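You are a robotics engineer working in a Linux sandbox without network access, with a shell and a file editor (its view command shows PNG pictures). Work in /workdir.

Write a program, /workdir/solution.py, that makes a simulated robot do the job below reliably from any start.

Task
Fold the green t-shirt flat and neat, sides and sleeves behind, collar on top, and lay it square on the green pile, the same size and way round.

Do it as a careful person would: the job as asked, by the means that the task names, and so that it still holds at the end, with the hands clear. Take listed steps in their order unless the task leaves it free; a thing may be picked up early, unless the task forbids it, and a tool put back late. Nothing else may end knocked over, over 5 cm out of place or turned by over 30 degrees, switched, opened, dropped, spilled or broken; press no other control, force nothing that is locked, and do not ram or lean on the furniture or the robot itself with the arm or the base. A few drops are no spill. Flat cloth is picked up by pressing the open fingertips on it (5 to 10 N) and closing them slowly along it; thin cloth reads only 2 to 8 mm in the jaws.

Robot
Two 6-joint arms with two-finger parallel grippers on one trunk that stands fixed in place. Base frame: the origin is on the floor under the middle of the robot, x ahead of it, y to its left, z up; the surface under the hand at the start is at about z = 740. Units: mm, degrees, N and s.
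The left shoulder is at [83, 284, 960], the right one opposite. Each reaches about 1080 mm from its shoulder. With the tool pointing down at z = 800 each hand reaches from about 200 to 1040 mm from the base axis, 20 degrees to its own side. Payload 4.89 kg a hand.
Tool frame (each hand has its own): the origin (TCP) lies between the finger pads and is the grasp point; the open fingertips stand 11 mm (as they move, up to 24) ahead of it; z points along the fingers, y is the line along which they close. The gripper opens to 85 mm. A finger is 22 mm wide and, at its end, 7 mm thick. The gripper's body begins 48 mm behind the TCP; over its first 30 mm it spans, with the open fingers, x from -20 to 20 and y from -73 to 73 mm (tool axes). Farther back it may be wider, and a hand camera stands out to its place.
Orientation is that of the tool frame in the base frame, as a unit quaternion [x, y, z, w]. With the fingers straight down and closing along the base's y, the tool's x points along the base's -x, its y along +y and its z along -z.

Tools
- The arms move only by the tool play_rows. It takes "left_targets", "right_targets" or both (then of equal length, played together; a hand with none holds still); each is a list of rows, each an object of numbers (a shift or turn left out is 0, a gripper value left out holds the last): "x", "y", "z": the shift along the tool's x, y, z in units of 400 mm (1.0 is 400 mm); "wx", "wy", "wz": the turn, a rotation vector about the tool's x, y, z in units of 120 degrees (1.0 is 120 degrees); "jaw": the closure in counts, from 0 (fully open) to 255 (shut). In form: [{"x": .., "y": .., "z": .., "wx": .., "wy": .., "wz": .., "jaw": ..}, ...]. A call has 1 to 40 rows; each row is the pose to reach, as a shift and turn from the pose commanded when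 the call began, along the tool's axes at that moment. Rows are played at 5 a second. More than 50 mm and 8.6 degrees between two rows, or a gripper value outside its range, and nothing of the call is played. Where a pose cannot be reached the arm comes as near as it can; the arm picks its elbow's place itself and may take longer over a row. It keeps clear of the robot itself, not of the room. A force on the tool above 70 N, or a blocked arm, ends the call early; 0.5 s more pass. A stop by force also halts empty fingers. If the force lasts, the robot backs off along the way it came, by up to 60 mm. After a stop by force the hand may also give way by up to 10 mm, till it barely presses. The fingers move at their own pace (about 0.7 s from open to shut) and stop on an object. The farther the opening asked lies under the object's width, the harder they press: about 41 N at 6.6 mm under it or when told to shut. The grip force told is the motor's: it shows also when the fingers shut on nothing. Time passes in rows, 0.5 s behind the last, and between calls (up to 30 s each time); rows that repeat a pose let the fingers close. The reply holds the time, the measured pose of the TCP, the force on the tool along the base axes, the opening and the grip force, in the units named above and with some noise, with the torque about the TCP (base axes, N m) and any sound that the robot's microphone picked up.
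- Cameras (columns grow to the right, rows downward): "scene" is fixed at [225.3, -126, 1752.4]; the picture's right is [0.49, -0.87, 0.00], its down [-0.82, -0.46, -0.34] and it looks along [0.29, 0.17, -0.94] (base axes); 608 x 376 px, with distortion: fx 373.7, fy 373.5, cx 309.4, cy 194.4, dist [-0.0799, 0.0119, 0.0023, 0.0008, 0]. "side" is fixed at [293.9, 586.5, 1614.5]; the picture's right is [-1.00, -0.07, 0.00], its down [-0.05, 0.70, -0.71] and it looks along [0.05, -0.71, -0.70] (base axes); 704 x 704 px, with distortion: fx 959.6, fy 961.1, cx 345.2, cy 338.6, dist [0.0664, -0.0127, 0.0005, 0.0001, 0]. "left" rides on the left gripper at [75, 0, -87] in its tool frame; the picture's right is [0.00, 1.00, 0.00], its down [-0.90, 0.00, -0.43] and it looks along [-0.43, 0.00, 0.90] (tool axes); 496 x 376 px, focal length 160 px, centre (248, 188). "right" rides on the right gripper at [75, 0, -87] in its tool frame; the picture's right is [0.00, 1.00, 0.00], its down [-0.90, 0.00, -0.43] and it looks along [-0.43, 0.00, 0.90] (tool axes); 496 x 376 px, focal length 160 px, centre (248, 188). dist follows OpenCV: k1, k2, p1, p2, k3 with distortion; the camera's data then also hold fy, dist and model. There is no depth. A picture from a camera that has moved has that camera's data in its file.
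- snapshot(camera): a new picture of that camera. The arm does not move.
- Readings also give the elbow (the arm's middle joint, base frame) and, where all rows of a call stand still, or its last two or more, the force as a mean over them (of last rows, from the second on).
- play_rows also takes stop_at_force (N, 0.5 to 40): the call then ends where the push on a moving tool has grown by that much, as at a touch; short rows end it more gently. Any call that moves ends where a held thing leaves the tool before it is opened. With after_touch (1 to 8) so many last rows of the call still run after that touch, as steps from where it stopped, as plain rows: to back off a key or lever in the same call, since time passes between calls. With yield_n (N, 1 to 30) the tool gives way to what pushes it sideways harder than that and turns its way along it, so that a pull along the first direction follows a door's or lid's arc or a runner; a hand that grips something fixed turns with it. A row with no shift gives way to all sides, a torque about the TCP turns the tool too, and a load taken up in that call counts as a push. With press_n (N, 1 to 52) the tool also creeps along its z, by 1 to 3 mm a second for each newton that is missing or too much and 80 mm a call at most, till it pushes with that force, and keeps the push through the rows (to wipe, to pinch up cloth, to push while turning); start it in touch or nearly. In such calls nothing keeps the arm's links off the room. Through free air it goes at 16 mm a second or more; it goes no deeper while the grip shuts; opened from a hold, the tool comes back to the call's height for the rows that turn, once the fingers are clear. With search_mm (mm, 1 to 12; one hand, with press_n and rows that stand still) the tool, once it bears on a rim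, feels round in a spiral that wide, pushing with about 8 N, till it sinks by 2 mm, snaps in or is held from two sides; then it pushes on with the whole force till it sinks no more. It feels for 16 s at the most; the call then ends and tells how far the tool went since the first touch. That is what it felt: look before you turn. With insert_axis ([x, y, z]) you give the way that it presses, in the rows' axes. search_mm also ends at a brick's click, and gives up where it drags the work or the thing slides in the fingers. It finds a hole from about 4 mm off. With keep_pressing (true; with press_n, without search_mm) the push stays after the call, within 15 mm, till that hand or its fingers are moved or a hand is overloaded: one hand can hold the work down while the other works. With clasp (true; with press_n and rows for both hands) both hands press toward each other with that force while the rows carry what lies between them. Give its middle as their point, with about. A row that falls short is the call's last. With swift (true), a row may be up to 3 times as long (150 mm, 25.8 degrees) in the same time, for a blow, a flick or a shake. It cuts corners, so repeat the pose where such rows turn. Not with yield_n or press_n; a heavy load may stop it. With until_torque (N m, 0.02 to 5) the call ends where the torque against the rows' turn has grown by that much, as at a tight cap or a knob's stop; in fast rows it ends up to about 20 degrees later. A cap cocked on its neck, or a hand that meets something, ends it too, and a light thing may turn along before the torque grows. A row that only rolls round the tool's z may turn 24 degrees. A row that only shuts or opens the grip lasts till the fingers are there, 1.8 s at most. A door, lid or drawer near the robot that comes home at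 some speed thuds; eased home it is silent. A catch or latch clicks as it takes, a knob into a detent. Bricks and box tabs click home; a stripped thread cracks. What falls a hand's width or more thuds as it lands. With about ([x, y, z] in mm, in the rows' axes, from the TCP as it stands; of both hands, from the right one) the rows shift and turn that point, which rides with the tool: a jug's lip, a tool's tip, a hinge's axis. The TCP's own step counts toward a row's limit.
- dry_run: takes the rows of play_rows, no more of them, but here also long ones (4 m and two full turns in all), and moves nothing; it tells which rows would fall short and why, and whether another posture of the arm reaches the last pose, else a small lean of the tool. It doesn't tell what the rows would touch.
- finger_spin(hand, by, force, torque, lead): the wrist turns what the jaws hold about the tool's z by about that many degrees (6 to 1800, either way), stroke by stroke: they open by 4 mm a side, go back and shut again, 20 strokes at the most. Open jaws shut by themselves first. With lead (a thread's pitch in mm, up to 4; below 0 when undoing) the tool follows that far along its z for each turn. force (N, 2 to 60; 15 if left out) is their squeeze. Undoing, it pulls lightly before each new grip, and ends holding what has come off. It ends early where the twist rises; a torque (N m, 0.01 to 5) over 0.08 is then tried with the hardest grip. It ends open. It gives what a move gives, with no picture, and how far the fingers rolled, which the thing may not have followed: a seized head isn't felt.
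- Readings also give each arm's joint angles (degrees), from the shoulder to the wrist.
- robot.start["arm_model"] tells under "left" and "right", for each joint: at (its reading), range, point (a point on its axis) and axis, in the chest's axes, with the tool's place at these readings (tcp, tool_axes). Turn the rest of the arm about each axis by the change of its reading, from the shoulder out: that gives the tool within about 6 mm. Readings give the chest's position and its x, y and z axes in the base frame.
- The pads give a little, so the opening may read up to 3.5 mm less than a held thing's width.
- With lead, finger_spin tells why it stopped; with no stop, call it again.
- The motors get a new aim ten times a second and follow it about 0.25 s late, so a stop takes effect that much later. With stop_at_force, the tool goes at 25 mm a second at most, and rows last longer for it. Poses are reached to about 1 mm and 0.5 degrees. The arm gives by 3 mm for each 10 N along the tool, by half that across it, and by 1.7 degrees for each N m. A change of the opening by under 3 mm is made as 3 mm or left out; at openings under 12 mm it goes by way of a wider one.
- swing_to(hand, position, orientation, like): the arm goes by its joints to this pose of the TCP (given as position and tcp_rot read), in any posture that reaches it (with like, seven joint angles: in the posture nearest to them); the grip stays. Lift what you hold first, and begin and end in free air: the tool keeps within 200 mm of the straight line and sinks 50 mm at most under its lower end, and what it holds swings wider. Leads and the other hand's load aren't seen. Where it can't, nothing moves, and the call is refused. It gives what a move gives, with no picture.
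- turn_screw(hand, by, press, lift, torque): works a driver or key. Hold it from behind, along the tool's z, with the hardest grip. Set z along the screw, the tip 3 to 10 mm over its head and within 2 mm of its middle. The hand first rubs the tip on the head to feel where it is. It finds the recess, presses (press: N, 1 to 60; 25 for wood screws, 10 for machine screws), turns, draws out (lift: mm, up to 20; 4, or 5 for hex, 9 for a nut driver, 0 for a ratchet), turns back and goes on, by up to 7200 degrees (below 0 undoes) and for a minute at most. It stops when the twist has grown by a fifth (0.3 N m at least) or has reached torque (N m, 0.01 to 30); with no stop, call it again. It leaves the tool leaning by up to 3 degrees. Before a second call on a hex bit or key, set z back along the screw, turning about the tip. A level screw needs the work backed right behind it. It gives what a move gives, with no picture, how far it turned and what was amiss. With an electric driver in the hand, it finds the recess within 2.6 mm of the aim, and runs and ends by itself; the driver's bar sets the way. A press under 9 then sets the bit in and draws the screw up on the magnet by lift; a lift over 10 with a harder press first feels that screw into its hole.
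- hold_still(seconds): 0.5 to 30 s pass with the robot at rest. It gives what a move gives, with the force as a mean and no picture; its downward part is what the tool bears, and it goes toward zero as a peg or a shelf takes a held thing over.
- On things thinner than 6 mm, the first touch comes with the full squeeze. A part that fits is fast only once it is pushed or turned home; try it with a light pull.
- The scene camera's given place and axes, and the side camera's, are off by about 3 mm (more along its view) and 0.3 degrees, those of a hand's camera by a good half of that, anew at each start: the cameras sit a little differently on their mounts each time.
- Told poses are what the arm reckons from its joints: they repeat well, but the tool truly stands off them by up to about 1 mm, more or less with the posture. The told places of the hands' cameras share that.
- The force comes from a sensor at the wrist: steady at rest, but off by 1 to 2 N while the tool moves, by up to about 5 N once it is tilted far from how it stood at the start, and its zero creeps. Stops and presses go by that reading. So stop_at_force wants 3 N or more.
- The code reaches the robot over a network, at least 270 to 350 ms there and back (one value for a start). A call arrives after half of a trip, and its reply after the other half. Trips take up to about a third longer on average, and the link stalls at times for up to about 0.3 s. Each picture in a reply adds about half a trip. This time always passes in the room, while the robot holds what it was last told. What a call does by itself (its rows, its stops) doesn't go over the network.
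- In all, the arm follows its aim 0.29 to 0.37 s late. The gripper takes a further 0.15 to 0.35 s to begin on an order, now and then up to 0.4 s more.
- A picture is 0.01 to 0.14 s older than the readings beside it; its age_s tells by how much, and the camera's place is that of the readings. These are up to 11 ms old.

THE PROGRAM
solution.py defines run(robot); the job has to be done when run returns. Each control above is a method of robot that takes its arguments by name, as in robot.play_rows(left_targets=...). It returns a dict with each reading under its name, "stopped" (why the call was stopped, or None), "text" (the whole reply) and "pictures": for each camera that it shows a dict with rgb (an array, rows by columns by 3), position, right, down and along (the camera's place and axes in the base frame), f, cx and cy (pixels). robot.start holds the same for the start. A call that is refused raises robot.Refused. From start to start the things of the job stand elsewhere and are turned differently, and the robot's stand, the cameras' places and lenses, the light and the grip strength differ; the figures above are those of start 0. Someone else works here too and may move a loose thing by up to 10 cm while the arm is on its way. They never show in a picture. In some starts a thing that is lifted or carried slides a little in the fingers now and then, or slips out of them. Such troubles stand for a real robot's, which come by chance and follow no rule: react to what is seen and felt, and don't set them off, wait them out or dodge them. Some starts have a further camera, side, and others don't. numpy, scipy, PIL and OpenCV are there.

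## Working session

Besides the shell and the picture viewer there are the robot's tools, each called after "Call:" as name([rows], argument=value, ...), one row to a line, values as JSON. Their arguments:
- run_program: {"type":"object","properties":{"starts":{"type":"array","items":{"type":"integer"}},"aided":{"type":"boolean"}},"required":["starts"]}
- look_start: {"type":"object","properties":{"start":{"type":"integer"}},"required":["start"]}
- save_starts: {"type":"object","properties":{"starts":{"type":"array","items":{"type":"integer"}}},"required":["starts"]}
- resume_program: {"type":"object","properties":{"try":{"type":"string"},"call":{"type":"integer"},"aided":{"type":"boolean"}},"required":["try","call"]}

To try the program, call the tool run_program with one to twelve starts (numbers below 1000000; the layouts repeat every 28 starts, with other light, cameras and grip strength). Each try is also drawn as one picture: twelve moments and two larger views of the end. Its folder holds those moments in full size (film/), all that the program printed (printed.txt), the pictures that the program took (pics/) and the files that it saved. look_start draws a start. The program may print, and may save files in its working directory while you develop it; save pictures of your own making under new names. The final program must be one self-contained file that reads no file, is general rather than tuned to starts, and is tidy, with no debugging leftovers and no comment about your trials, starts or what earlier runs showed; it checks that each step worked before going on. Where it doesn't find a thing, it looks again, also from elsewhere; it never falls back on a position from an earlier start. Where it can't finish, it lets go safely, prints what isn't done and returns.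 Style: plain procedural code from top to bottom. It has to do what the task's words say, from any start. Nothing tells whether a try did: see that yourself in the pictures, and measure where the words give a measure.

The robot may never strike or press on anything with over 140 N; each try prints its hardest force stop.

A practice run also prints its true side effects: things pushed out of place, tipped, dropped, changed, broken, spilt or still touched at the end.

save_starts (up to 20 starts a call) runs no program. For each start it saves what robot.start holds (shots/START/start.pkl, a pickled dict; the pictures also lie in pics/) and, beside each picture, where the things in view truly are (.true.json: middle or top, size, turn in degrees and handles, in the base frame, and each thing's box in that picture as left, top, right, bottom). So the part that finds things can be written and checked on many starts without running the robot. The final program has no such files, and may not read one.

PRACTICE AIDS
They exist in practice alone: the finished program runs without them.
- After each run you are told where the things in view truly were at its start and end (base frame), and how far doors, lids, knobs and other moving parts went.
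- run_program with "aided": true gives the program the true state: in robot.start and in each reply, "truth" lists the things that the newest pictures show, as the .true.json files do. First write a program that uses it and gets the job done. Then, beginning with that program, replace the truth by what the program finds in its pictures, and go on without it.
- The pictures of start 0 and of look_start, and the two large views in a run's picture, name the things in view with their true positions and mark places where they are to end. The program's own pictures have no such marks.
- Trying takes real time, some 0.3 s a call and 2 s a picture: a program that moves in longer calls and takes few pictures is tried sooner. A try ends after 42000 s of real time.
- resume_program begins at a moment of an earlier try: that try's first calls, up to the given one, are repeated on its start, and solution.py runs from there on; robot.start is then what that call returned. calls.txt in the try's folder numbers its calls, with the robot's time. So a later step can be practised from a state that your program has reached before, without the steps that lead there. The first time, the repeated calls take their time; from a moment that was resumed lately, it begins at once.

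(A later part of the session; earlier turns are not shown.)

```bash
cd /workdir; K="37 38 40 46 49 50 52 53 54 55 58 60"; for k in $K; do echo "== $k $(grep -h '^VAR' runs/013_start$k/log.txt | cut -c30-) $(grep 'steps' runs/013_start$k/log.txt | tail -1 | cut -c1-60) $(tail -1 runs/013_start$k/log.txt)"; grep 'inspect \[' runs/013_start$k/log.txt; done; python3 e4.py 013 $K
```

```text
== 37 , 'waist': 20, 'shoulder': 20, 'slack': 35, 'depth': 27, 'wipe': 12, 'drop': 20}     steps ['tip', 'apex', 'hem'] {'origin': array([ 543.61,  The shirt lies folded on the pile.
    inspect [-116.98 -126.17] [123.86 106.42] [230.26 208.15] True (array([1.4 , 3.72], dtype=float32), 0.9947444095317053)
== 38 , 'waist': 27, 'shoulder': 21, 'slack': 35, 'depth': 19, 'wipe': 12, 'drop': 20}     steps ['tip', 'hem'] {'origin': array([ 610.72, -186.72] Not done: the shirt is on the pile, but not neat and square.
    inspect [-127.56 -124.68] [124.78 125.03] [232.14 210.34] True (array([3.02, 0.51], dtype=float32), 0.9917012613818748)
== 40 , 'waist': 25, 'shoulder': 27, 'slack': 35, 'depth': 27, 'wipe': 12, 'drop': 20}     steps ['tip', 'hem', 'hem'] {'origin': array([726.04, -9 Not done: the shirt is on the pile, but not neat and square.
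    inspect [-116.01 -110.59] [119.7  108.68] [231.71 209.53] True (array([-4.92, -9.3 ], dtype=float32), 0.8810405426676254)
== 46 , 'waist': 20, 'shoulder': 20, 'slack': 35, 'depth': 19, 'wipe': 12, 'drop': 34}     steps ['tip', 'hem', 'hem'] {'origin': array([546.58, -7 Not done: the shirt is on the pile, but not neat and square.
    inspect [-129.84 -123.03] [110.85 121.52] [232.02 210.18] True (array([ -5.8 , -17.87], dtype=float32), 0.9877689656533448)
== 49 , 'waist': 27, 'shoulder': 21, 'slack': 35, 'depth': 27, 'wipe': 12, 'drop': 34}     steps ['tip', 'hem'] {'origin': array([ 542.43, -187.02] The shirt lies folded on the pile.
    inspect [-131.1  -118.69] [115.34 111.24] [230.81 208.48] True (array([-0.67,  2.37], dtype=float32), 0.9571601638212595)
== 50 , 'waist': 25, 'shoulder': 27, 'slack': 35, 'depth': 19, 'wipe': 12, 'drop': 34}     steps ['tip', 'hem'] {'origin': array([ 635.54, -199.03] Not done: once.
== 52 , 'waist': 20, 'shoulder': 20, 'slack': 35, 'depth': 27, 'wipe': 26, 'drop': 20}     steps ['tip', 'hem'] {'origin': array([ 622.94, -199.36] The shirt lies folded on the pile.
    inspect [-131.06 -101.76] [112.75 104.73] [232.58 210.71] True (array([-0.18, -4.78], dtype=float32), 0.998463171455689)
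== 53 , 'waist': 27, 'shoulder': 21, 'slack': 35, 'depth': 19, 'wipe': 26, 'drop': 20}     steps ['tip', 'hem'] {'origin': array([ 731.34, -201.75] The shirt lies folded on the pile.
    inspect [-124.89 -107.3 ] [124.9  110.41] [231.59 209.27] True (array([  8.5 , -10.37], dtype=float32), 0.999044361310756)
== 54 , 'waist': 25, 'shoulder': 27, 'slack': 35, 'depth': 27, 'wipe': 26, 'drop': 20}     steps ['tip', 'hem'] {'origin': array([ 552.07, -197.  ] The shirt lies folded on the pile.
    inspect [-128.15  -98.34] [114.5  110.73] [230.22 208.48] True (array([3.07, 7.01], dtype=float32), 0.9958725297156715)
== 55 , 'waist': 20, 'shoulder': 20, 'slack': 35, 'depth': 19, 'wipe': 12, 'drop': 20}     steps ['tip', 'hem'] {'origin': array([ 630.38, -195.51] Not done: the shirt is on the pile, but not neat and square.
    inspect [-120.28 -136.72] [135.03 132.33] [231.81 209.52] True (array([ 8.47, -9.26], dtype=float32), 0.9884375746696736)
== 58 , 'waist': 27, 'shoulder': 21, 'slack': 35, 'depth': 27, 'wipe': 12, 'drop': 20}     steps ['tip', 'hem', 'hem'] {'origin': array([584.97, -8 The shirt lies folded on the pile.
    inspect [-126.01  -98.61] [123.52 114.01] [232.71 210.93] True (array([ 6.02, -1.77], dtype=float32), 0.9991503580340084)
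== 60 , 'waist': 25, 'shoulder': 27, 'slack': 35, 'depth': 19, 'wipe': 12, 'drop': 20}     steps ['tip', 'hem'] {'origin': array([ 649.57, -184.83] Not done: once.
37 packet L 244 W 177 ptp 257 186 | mid (-2, -7) corners [(-109, -85), (-103, 89), (102, -118), (107, 93)] hem [(106, 34), (94, -118)] neck (107, -10) 13 top 43 {}
38 packet L 232 W 188 ptp 248 194 | mid (-3, 1) corners [(-125, 93), (-108, -83), (84, -134), (94, 118)] hem [(83, 46), (59, -46)] neck (120, 24) 3 top 38 {}
40 packet L 235 W 177 ptp 245 187 | mid (-7, -2) corners [(-114, -66), (-109, 88), (79, -105), (100, 108)] hem [(101, 19), (86, -76)] neck (100, -20) 7 top 40 {}
46 packet L 238 W 183 ptp 251 190 | mid (-15, -4) corners [(-120, 90), (-118, -81), (70, -121), (80, 121)] hem [(89, 61), (81, -67)] neck (93, -24) 8 top 40 {}
49 packet L 246 W 173 ptp 259 178 | mid (-16, 2) corners [(-117, 92), (-116, -78), (66, -119), (108, 83)] hem [(74, 7), (71, -101)] neck (97, -12) 2 top 43 {}
50 packet L 242 W 179 ptp 252 189 | 
52 packet L 234 W 178 ptp 241 183 | mid (-14, 3) corners [(-127, 89), (-124, -77), (84, -96), (98, 92)] hem [(93, 41), (80, -66)] neck (100, 5) 2 top 43 {}
53 packet L 226 W 175 ptp 239 178 | mid (-3, 2) corners [(-123, -72), (-110, 86), (92, -106), (95, 107)] hem [(97, 59), (73, -69)] neck (114, -6) 2 top 51 {}
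54 packet L 228 W 170 ptp 248 175 | mid (-12, 10) corners [(-119, 86), (-110, -76), (91, -97), (120, 69)] hem [(91, 19), (103, -81)] neck (107, 9) 2 top 38 {}
55 packet L 239 W 180 ptp 253 191 | mid (10, -6) corners [(-119, -77), (-104, 80), (92, -125), (113, 107)] hem [(96, 99), (72, -115)] neck (121, -41) 2 top 47 {}
58 packet L 221 W 174 ptp 233 180 | mid (-11, 10) corners [(-119, -73), (-118, 83), (95, 107), (100, -82)] hem [(76, 25), (75, -62)] neck (112, 9) 2 top 41 {}
60 packet L 230 W 186 ptp 246 188 | 
```

View /workdir/pics/e4_0.png

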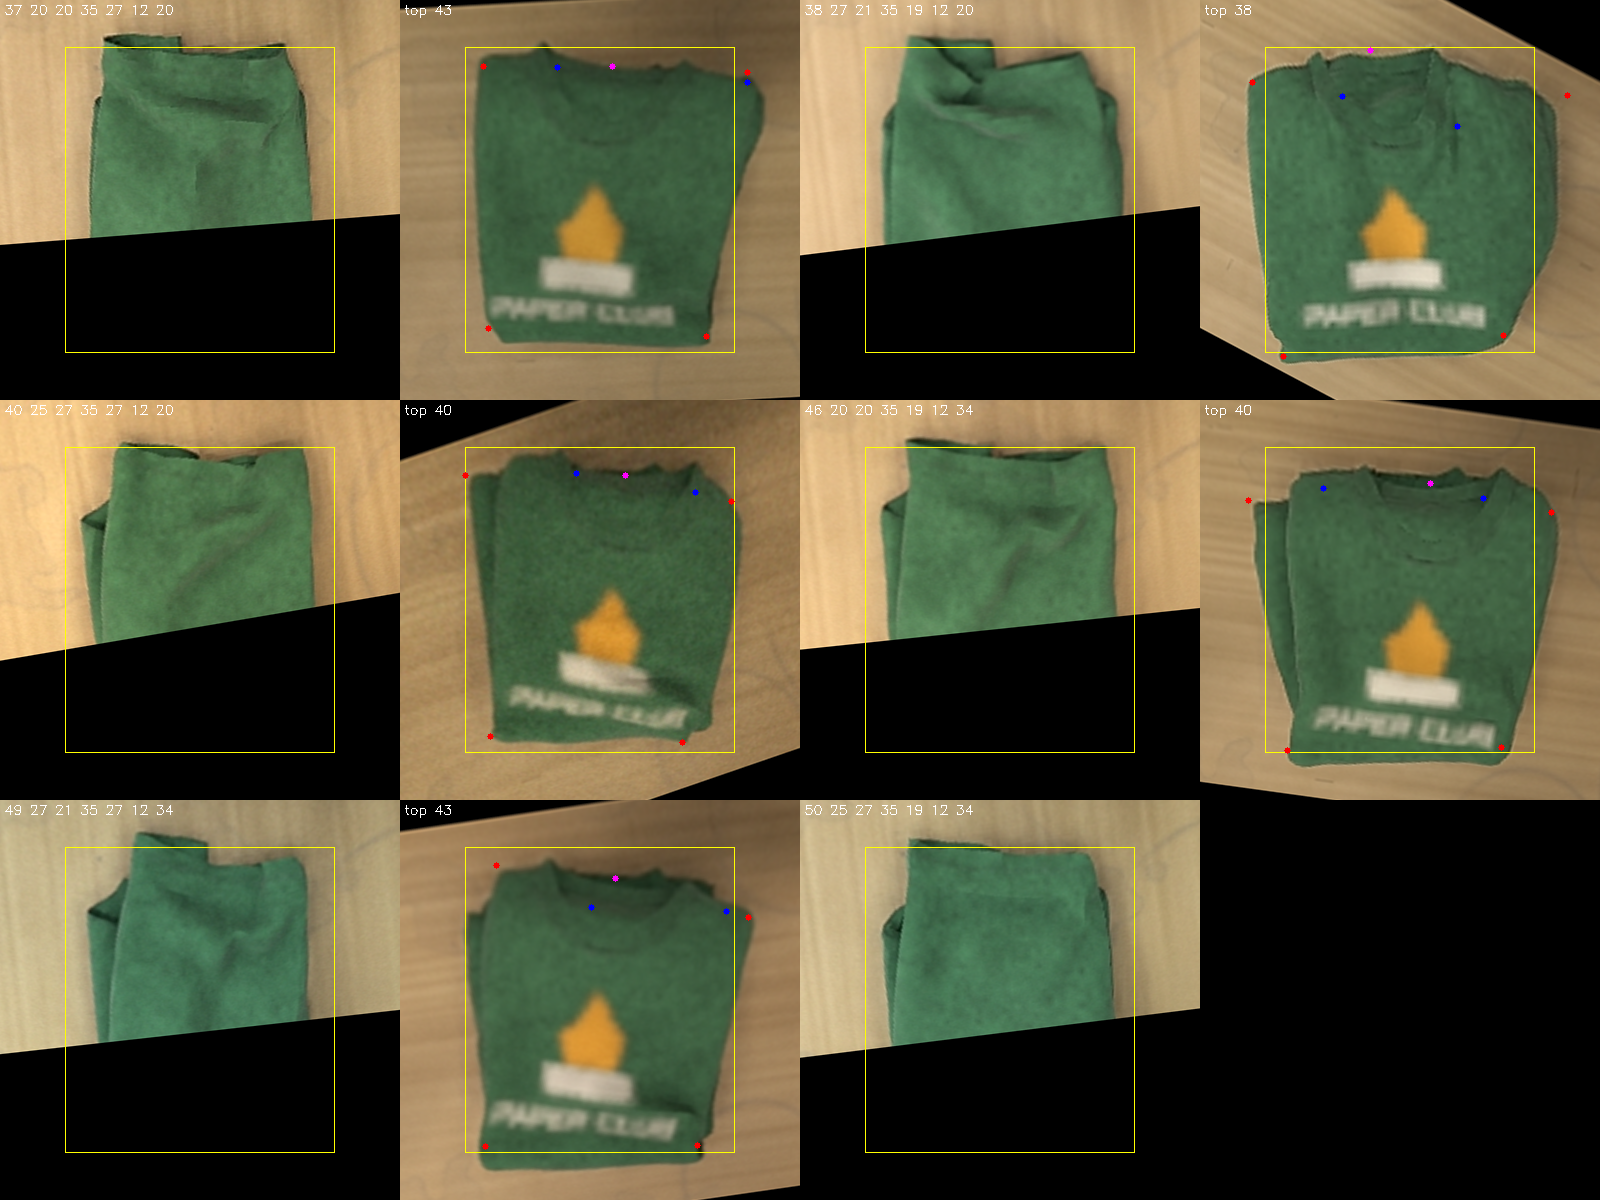

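View /workdir/pics/e4_1.png

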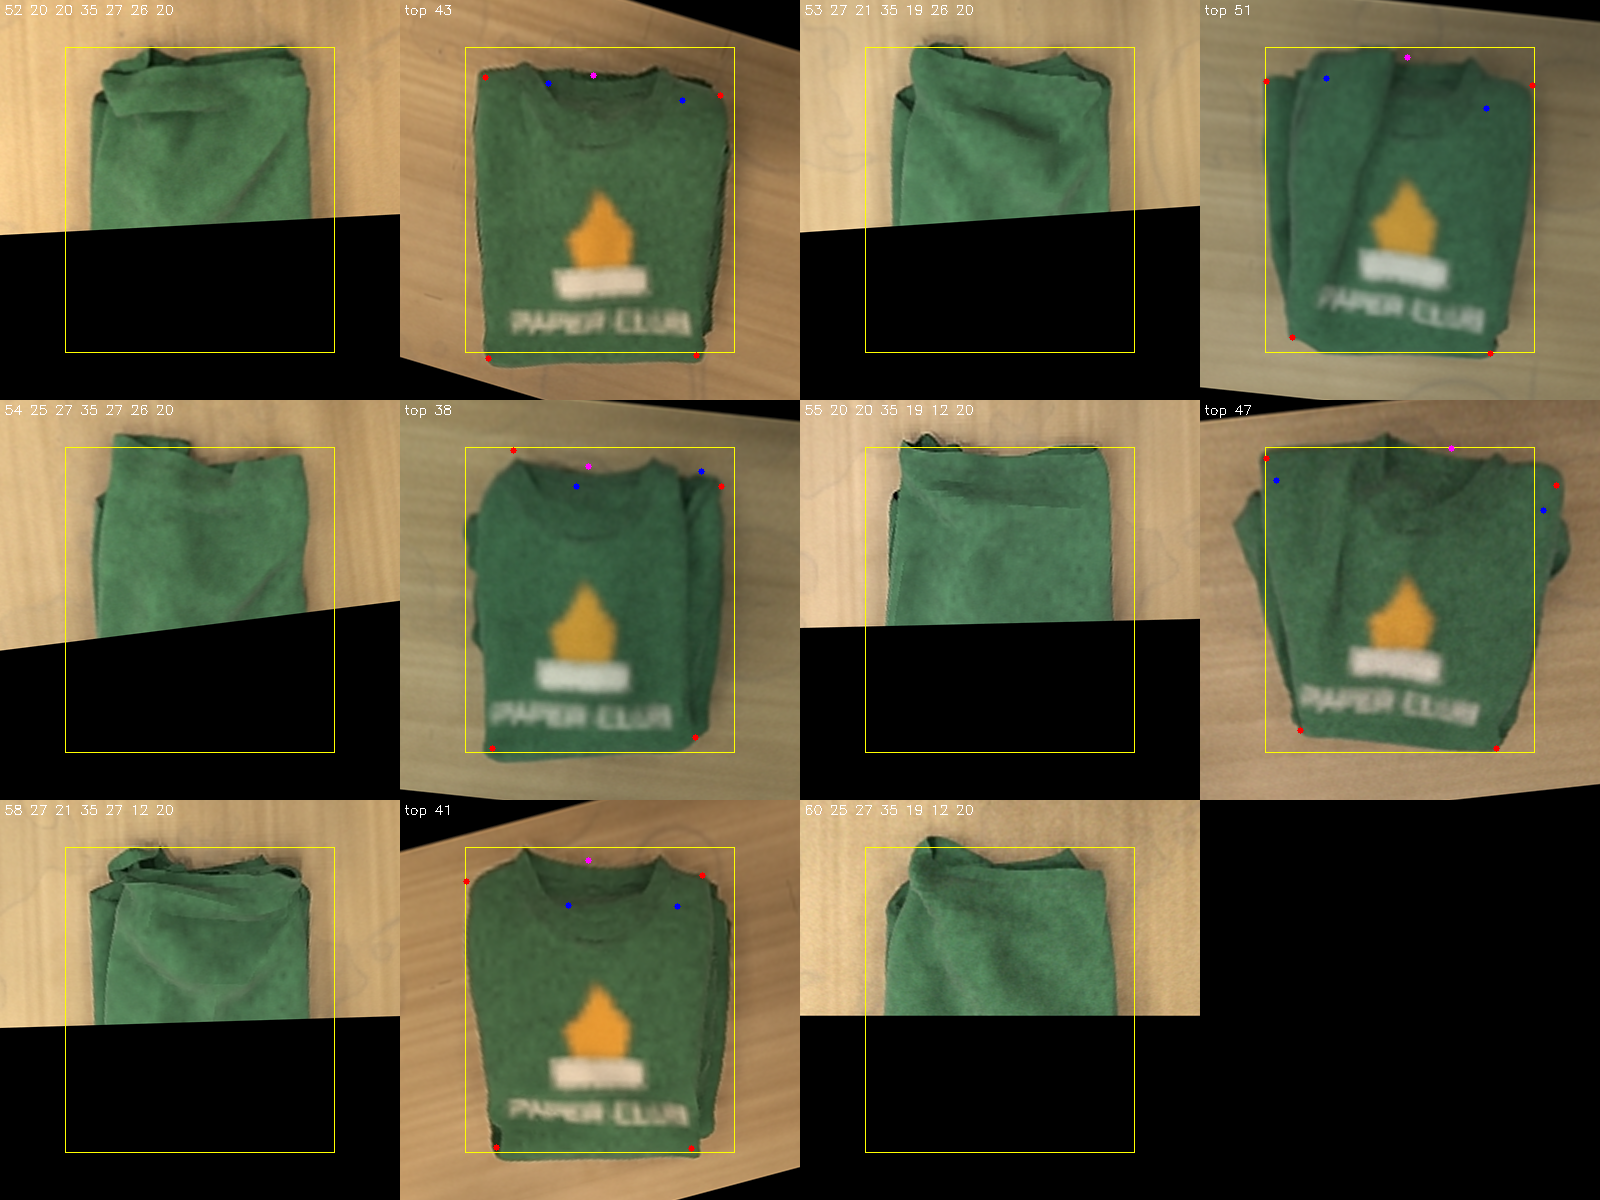

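```bash
cd /workdir && for k in 50 60; do echo "=== $k"; grep -A60 'fold_hem/find' runs/013_start$k/log.txt | grep -v 'follow_pile\|^      ' | cut -c1-250 | tail -32; done; python3 e6.py 013 37 38 40 46 49 52 53 54 55 58 2>&1 | grep -v '^    left\|^    right' | cut -c1-260
```

```text
=== 50
#76 [4512s] fold_hem/find_shirt/survey/travel t=197.1 l [659.6, 357.4, 941.5] F[-0.4, 0.6, 0.0] o32.4 r [657.7, -40.1, 941.4] F[0.3, 0.5, -0.4] o31.9 gap 200
    view v16 after call 78 fold_hem/find_shirt/survey truth [[645.0, 274.0, 749.0], [670.0, 295.0, 745.0], [727.0, 164.0, 755.0], [599.0, 201.0, 752.0]] neck [661.0, 268.0, 741.0] open 0.24 top 778.0
    plan room 15 
#83 [4557s] carry_to_pile/pinch/travel t=212.1 l [722.7, 42.3, 823.5] F[-0.2, 0.3, 0.6] o50.4 r [568.9, 55.7, 825.2] F[-0.3, 0.5, 2.0] o49.9 gap 34
#85 [4624s] carry_to_pile/pinch t=216.4 l [723.1, 43.1, 769.9] F[-0.2, 0.9, 5.5] o50.9 r [569.0, 55.9, 770.9] F[0.0, 0.9, 3.2] o50.4 gap 35
#86 [4758s] carry_to_pile/pinch t=219.2 l [724.0, 65.5, 771.9] F[-0.4, -2.4, 8.9] o3.6 r [571.8, 78.5, 769.6] F[-0.4, -1.4, 7.2] o0.0 gap 32
#87 [4912s] carry_to_pile/pinch/let_go t=222.4 l [723.6, 64.6, 773.4] F[-0.2, -0.1, 1.6] o32.4 r [571.2, 78.1, 771.0] F[-0.2, 0.1, 1.6] o31.9 gap 33
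#88 [4986s] find_shirt/survey/travel t=228.5 l [658.7, 372.1, 936.3] F[0.3, 0.5, 0.6] o32.4 r [659.1, -25.6, 937.6] F[-0.1, 0.2, -0.2] o31.9 gap 199
    view v19 after call 90 find_shirt/survey truth [[649.0, 282.0, 749.0], [673.0, 303.0, 745.0], [730.0, 174.0, 755.0], [601.0, 212.0, 752.0]] neck [665.0, 277.0, 742.0] open 0.24 top 777.0
    plan room 19 
#95 [5026s] carry_to_pile/pinch/travel t=242.3 l [725.3, 54.9, 823.0] F[0.1, 1.0, 0.9] o50.4 r [575.6, 62.8, 825.7] F[-0.1, 0.7, 2.2] o49.9 gap 31
#97 [5095s] carry_to_pile/pinch t=246.3 l [725.7, 55.9, 769.2] F[-0.5, 0.6, 3.8] o50.9 r [575.4, 62.9, 770.9] F[0.2, 0.4, 2.6] o49.9 gap 32
#98 [5283s] carry_to_pile/pinch t=249.2 l [726.6, 78.0, 771.8] F[0.2, -2.1, 9.1] o4.8 r [577.7, 85.4, 770.2] F[-0.7, -0.8, 9.3] o0.7 gap 31
#99 [5451s] carry_to_pile/pinch/let_go t=252.2 l [726.7, 77.2, 773.3] F[-0.4, -0.3, 1.0] o32.4 r [577.6, 85.1, 772.1] F[-0.3, 0.6, 1.8] o31.9 gap 32
#100 [5518s] find_shirt/survey/travel t=258.3 l [659.5, 382.3, 936.0] F[0.0, 0.3, -0.1] o32.4 r [660.5, -14.6, 936.2] F[0.1, 0.5, -0.1] o31.9 gap 200
    view v22 after call 102 find_shirt/survey truth [[652.0, 291.0, 749.0], [675.0, 313.0, 745.0], [731.0, 183.0, 756.0], [603.0, 223.0, 752.0]] neck [667.0, 287.0, 742.0] open 0.24 top 777.0
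    plan room 15 
#107 [5566s] carry_to_pile/pinch/travel t=272.9 l [726.1, 63.1, 823.3] F[-0.3, 0.8, 0.4] o50.4 r [572.3, 74.7, 825.2] F[0.0, 0.7, 2.2] o49.9 gap 47
#109 [5626s] carry_to_pile/pinch t=277.0 l [726.2, 63.2, 769.7] F[0.5, 1.4, 3.3] o50.9 r [573.1, 74.0, 770.7] F[-0.5, 1.0, 2.6] o49.9 gap 47
#110 [5768s] carry_to_pile/pinch t=279.8 l [726.4, 85.5, 771.5] F[0.1, -1.5, 8.6] o3.1 r [576.1, 97.2, 769.3] F[-1.0, -1.2, 7.7] o0.0 gap 45
#111 [5875s] carry_to_pile/pinch/let_go t=282.5 l [726.5, 84.7, 772.6] F[0.1, -0.1, 1.9] o31.9 r [576.0, 97.1, 770.3] F[-0.3, -0.1, 2.1] o31.9 gap 45
#112 [5934s] find_shirt/survey/travel t=288.6 l [661.8, 392.0, 936.9] F[-0.5, 0.5, 0.6] o31.9 r [662.7, -7.4, 938.2] F[0.0, -0.1, -0.2] o31.9 gap 202
    view v25 after call 114 find_shirt/survey truth [[651.0, 300.0, 749.0], [673.0, 322.0, 745.0], [731.0, 194.0, 756.0], [602.0, 232.0, 752.0]] neck [665.0, 296.0, 741.0] open 0.24 top 777.0
#115 [5950s] travel t=293.1 l [470.0, 469.9, 1079.7] F[0.4, 0.5, 0.5] o31.9 r [469.0, -469.7, 1079.5] F[0.1, 0.4, -0.1] o31.9 gap 352
Not done: once.
=== 60
#76 [4314s] fold_hem/find_shirt/survey/travel t=194.0 l [638.2, 369.7, 942.7] F[0.3, -0.3, 0.1] o32.4 r [640.5, -25.5, 941.8] F[0.3, -0.3, 0.1] o32.0 gap 197
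    view v16 after call 78 fold_hem/find_shirt/survey truth [[624.0, 249.0, 753.0], [629.0, 294.0, 747.0], [699.0, 176.0, 751.0], [598.0, 214.0, 754.0]] neck [643.0, 288.0, 742.0] open 0.23 top 791.0
    plan room 17 
#83 [4355s] carry_to_pile/pinch/travel t=207.7 l [716.8, 52.4, 823.4] F[0.0, -0.1, 0.1] o50.4 r [556.6, 63.0, 825.3] F[1.7, -1.0, 1.2] o50.0 gap 41
#85 [4429s] carry_to_pile/pinch t=211.6 l [717.6, 52.7, 770.0] F[-0.8, 0.0, 3.7] o50.4 r [556.8, 62.9, 770.7] F[1.7, -1.3, 2.7] o50.0 gap 41
#86 [4582s] carry_to_pile/pinch t=214.4 l [718.1, 74.3, 771.8] F[-0.4, -3.2, 9.6] o1.6 r [559.5, 85.9, 769.2] F[0.7, -2.1, 8.3] o4.0 gap 37
#87 [4819s] carry_to_pile/carry/carry t=220.6 l [677.4, -282.9, 1062.3] F[-0.7, 2.2, 0.7] o0.0 r [707.0, -448.0, 1060.1] F[0.2, 0.0, -0.8] o3.2 gap 110
    ! ['stopped in row 26 (left hand): the held thing left the tool; the commanded pose is now the measured one'] [[0.643, 0.723, 0.003, 0.253], [0.747, -0.665, -0.001, 0.001]]
#88 [4854s] carry_to_pile/carry/carry t=221.8 l [678.4, -285.8, 1063.0] F[-1.2, 2.0, 0.7] o0.0 r [707.7, -449.9, 1060.5] F[0.3, -0.4, -1.1] o3.2 gap 109
    hang ([[636.0, -283.0, 783.0], [680.0, -480.0, 807.0], [703.0, -436.0, 844.0], [740.0, -281.0, 747.0]], [[785.0, -473.0, 794.0], [752.0, -289.0, 746.0], [617.0, -292.0, 783.0], [702.0, -532.0, 855.0]], [770.0, -481.0, 799.0])
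#90 [4952s] carry_to_pile/set_down t=225.3 l [566.8, 76.2, 1062.5] F[-0.7, 1.2, 1.0] o0.0 r [595.7, -88.4, 1060.2] F[0.2, -1.1, -0.6] o3.2 gap 110
#91 [5034s] carry_to_pile/set_down t=227.5 l [566.7, 76.1, 876.6] F[-1.2, 1.9, 1.0] o0.0 r [596.3, -88.8, 874.1] F[-0.1, -0.5, 0.3] o3.2 gap 110
#92 [5098s] carry_to_pile/set_down/let_go t=229.3 l [566.5, 76.2, 876.5] F[-1.2, 1.9, 1.0] o32.0 r [596.4, -88.6, 873.5] F[0.5, -0.7, 0.5] o32.0 gap 110
#93 [5200s] find_shirt/survey/travel t=233.7 l [648.3, 378.5, 942.9] F[0.1, -0.3, 0.2] o32.0 r [648.6, -18.4, 941.8] F[0.5, -0.9, -0.1] o32.0 gap 199
    view v19 after call 95 find_shirt/survey truth [[562.0, -61.0, 741.0], [571.0, -117.0, 742.0], [590.0, -60.0, 764.0], [713.0, -97.0, 747.0]] neck [670.0, -89.0, 768.0] open 0.18 top 863.0
#96 [5213s] find_shirt/survey/travel t=237.5 l [592.2, 231.0, 1082.4] F[-0.3, -0.2, 0.0] o32.0 r [591.9, -290.4, 1081.2] F[0.6, 0.3, -0.6] o32.0 gap 324
    view v20 after call 98 find_shirt/survey truth [[562.0, -61.0, 741.0], [571.0, -117.0, 742.0], [590.0, -60.0, 764.0], [713.0, -97.0, 747.0]] neck [670.0, -89.0, 768.0] open 0.18 top 863.0
#99 [5226s] travel t=241.8 l [469.9, 470.6, 1079.9] F[0.0, -0.4, -0.1] o32.0 r [469.9, -469.6, 1080.2] F[0.7, -0.1, -0.6] o32.0 gap 352
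Not done: once.
37 ahead 85.5 open [4.4, 5.9] tcp [-96. -74.] [-93.  81.] neck [89.  9.] hem [113.   5.] [121.  31.] sleeves [-3. 63.] [27. 51.] fold corners [-122.   82.] [-120.  -86.]
    hang span 160 dz 2 [3.3, 5.2] neck [  17.   -3. -210.] hem [  -3.   38. -236.] [ -20. -105. -246.] sleeves [   4.  -99. -129.] [  -2.  -21. -170.]
    laid tcp [-96.  80.] [-94. -76.] z 43.39999999999998 45.200000000000045 neck [107. -10.] hem [106.  34.] [  94. -118.] sleeves [ 16. -99.] [ 68. -22.] fold corners [-109.  -85.] [-103.   89.] pile err [-1. -4.] -0.6
38 ahead 82.8 open [6.8, 2.0] tcp [-93. -80.] [-101.   79.] neck [100.   8.] hem [104.  14.] [132.   9.] sleeves [-13. -50.] [37. 47.] fold corners [-115.   89.] [-112.  -88.]
    hang span 171 dz 2 [4.0, 2.0] neck [  38.   19. -224.] hem [  -4.   35. -214.] [ -47.  -56. -253.] sleeves [  -9.  -74. -198.] [  -2.  -23. -166.]
    laid tcp [-108.   88.] [-111.  -74.] z 45.200000000000045 44.799999999999955 neck [120.  24.] hem [83. 46.] [ 59. -46.] sleeves [ 76. -71.] [ 51. -12.] fold corners [-125.   93.] [-108.  -83.] pile err [-3. -1.] -0.1
40 ahead 80.3 open [5.4, 4.1] tcp [-87. -73.] [-94.  69.] neck [98. 15.] hem [111.  17.] [124.  10.] sleeves [-23. -44.] [16. 79.] fold corners [-111.  -86.] [-104.   80.]
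    hang span 148 dz -0 [4.8, 3.7] neck [  37.  -11. -202.] hem [   4.   15. -213.] [ -19.  -73. -241.] sleeves [  18.   28. -107.] [  10.  -73. -133.]
    laid tcp [-96.  72.] [-96. -67.] z 41.89999999999998 40.299999999999955 neck [100. -20.] hem [101.  19.] [ 86. -76.] sleeves [18. 27.] [ 42. -78.] fold corners [-114.  -66.] [-109.   88.] pile err [-0. -3.] 0.1
46 ahead 84.1 open [5.6, 4.8] tcp [-97. -74.] [-103.   77.] neck [91. 14.] hem [115.   1.] [123.  16.] sleeves [  2. -64.] [-5. 45.] fold corners [-125.   82.] [-113.  -87.]
    hang span 151 dz 2 [4.0, 4.0] neck [  24.  -22. -217.] hem [  -6.   49. -234.] [ -27.  -67. -252.] sleeves [  -5.   24. -167.] [   9.  -62. -147.]
    laid tcp [-108.   77.] [-108.  -72.] z 55.60000000000002 56.299999999999955 neck [ 93. -24.] hem [89. 61.] [ 81. -67.] sleeves [40. 24.] [ 32. -61.] fold corners [-120.   90.] [-118.  -81.] pile err [-4. -4.] 0.0
49 ahead 83.7 open [7.6, 6.5] tcp [-97. -69.] [-96.  73.] neck [87.  7.] hem [77. 42.] [127.   3.] sleeves [-15. -68.] [33. 54.] fold corners [-127.   72.] [-121.  -89.]
    hang span 146 dz 2 [6.5, 5.5] neck [  23.  -15. -214.] hem [ -21.    3. -215.] [ -31.  -88. -244.] sleeves [   0.   42. -137.] [   9.  -55. -160.]
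    laid tcp [-101.   73.] [-98. -69.] z 59.200000000000045 60.5 neck [ 97. -12.] hem [74.  7.] [  71. -101.] sleeves [25. 41.] [ 50. -49.] fold corners [-117.   92.] [-116.  -78.] pile err [-5. -3.] -0.0
52 ahead 87.0 open [8.0, 7.1] tcp [-92. -73.] [-89.  79.] neck [98. -2.] hem [113.   6.] [113.  22.] sleeves [ -6. -51.] [42. 24.] fold corners [-117.  -82.] [-114.   85.]
    hang span 160 dz 1 [6.7, 6.3] neck [  31.    0. -212.] hem [ -13.   24. -220.] [ -12.  -74. -231.] sleeves [   6.   35. -135.] [  27.  -18. -155.]
    laid tcp [-101.   79.] [-104.  -76.] z 43.299999999999955 44.299999999999955 neck [100.   5.] hem [93. 41.] [ 80. -66.] sleeves [27. 38.] [56. -4.] fold corners [-127.   89.] [-124.  -77.] pile err [-4. -3.] 0.1
53 ahead 86.3 open [4.1, 6.0] tcp [-96. -70.] [-93.  77.] neck [107.   4.] hem [93. 19.] [117.  25.] sleeves [-36. -36.] [53. 38.] fold corners [-114.  -78.] [-111.   86.]
    hang span 159 dz -5 [3.2, 4.1] neck [  22.    1. -220.] hem [  13.   42. -221.] [ -16.  -68. -232.] sleeves [  -1.   27. -119.] [   5.    7. -197.]
    laid tcp [-109.   83.] [-106.  -65.] z 45.39999999999998 43.39999999999998 neck [114.  -6.] hem [97. 59.] [ 73. -69.] sleeves [30. 24.] [87.  2.] fold corners [-123.  -72.] [-110.   86.] pile err [-2.  0.] -0.4
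54 ahead 82.9 open [8.0, 5.1] tcp [-84. -68.] [-90.  72.] neck [100.   4.] hem [107.  17.] [130.   8.] sleeves [ -3. -70.] [44. 33.] fold corners [-110.   75.] [-107.  -79.]
    hang span 146 dz 2 [7.2, 4.5] neck [  48.    8. -213.] hem [   1.    7. -204.] [ -15.  -84. -244.] sleeves [-11.  71. -90.] [  17.  -28. -156.]
    laid tcp [-97.  75.] [-102.  -64.] z 44.700000000000045 44.5 neck [107.   9.] hem [91. 19.] [103. -81.] sleeves [-13.  94.] [ 57. -20.] fold corners [-119.   86.] [-110.  -76.] pile err [-3. -1.] -0.5
55 ahead 88.7 open [1.6, 4.4] tcp [-104.  -77.] [-98.  83.] neck [95. -5.] hem [95.  4.] [116.  44.] sleeves [-16. -45.] [35. 27.] fold corners [-118.  -90.] [-113.   88.]
    hang span 171 dz -2 [1.2, 3.6] neck [  31.  -34. -236.] hem [  15.  118. -240.] [ -27. -118. -237.] sleeves [  -5.    4. -168.] [  12.    8. -227.]
    laid tcp [-109.   87.] [-106.  -74.] z 43.5 43.200000000000045 neck [121. -41.] hem [96. 99.] [  72. -115.] sleeves [48.  8.] [97. 15.] fold corners [-119.  -77.] [-104.   80.] pile err [-2.  0.] 0.3
58 ahead 88.0 open [7.2, 6.5] tcp [-85. -69.] [-83.  80.] neck [106.   5.] hem [96. 22.] [111.  24.] sleeves [ 14. -52.] [44. 62.] fold corners [-113.  -74.] [-106.   83.]
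    hang span 150 dz 2 [6.1, 5.3] neck [  31.   18. -226.] hem [ -11.   22. -209.] [ -13.  -51. -223.] sleeves [  -3.   76. -119.] [  20.  -45. -166.]
    laid tcp [-100.   76.] [-102.  -71.] z 42.5 42.39999999999998 neck [112.   9.] hem [76. 25.] [ 75. -62.] sleeves [18. 65.] [ 60. -48.] fold corners [-119.  -73.] [-118.   83.] pile err [-5. -5.] -0.7
```

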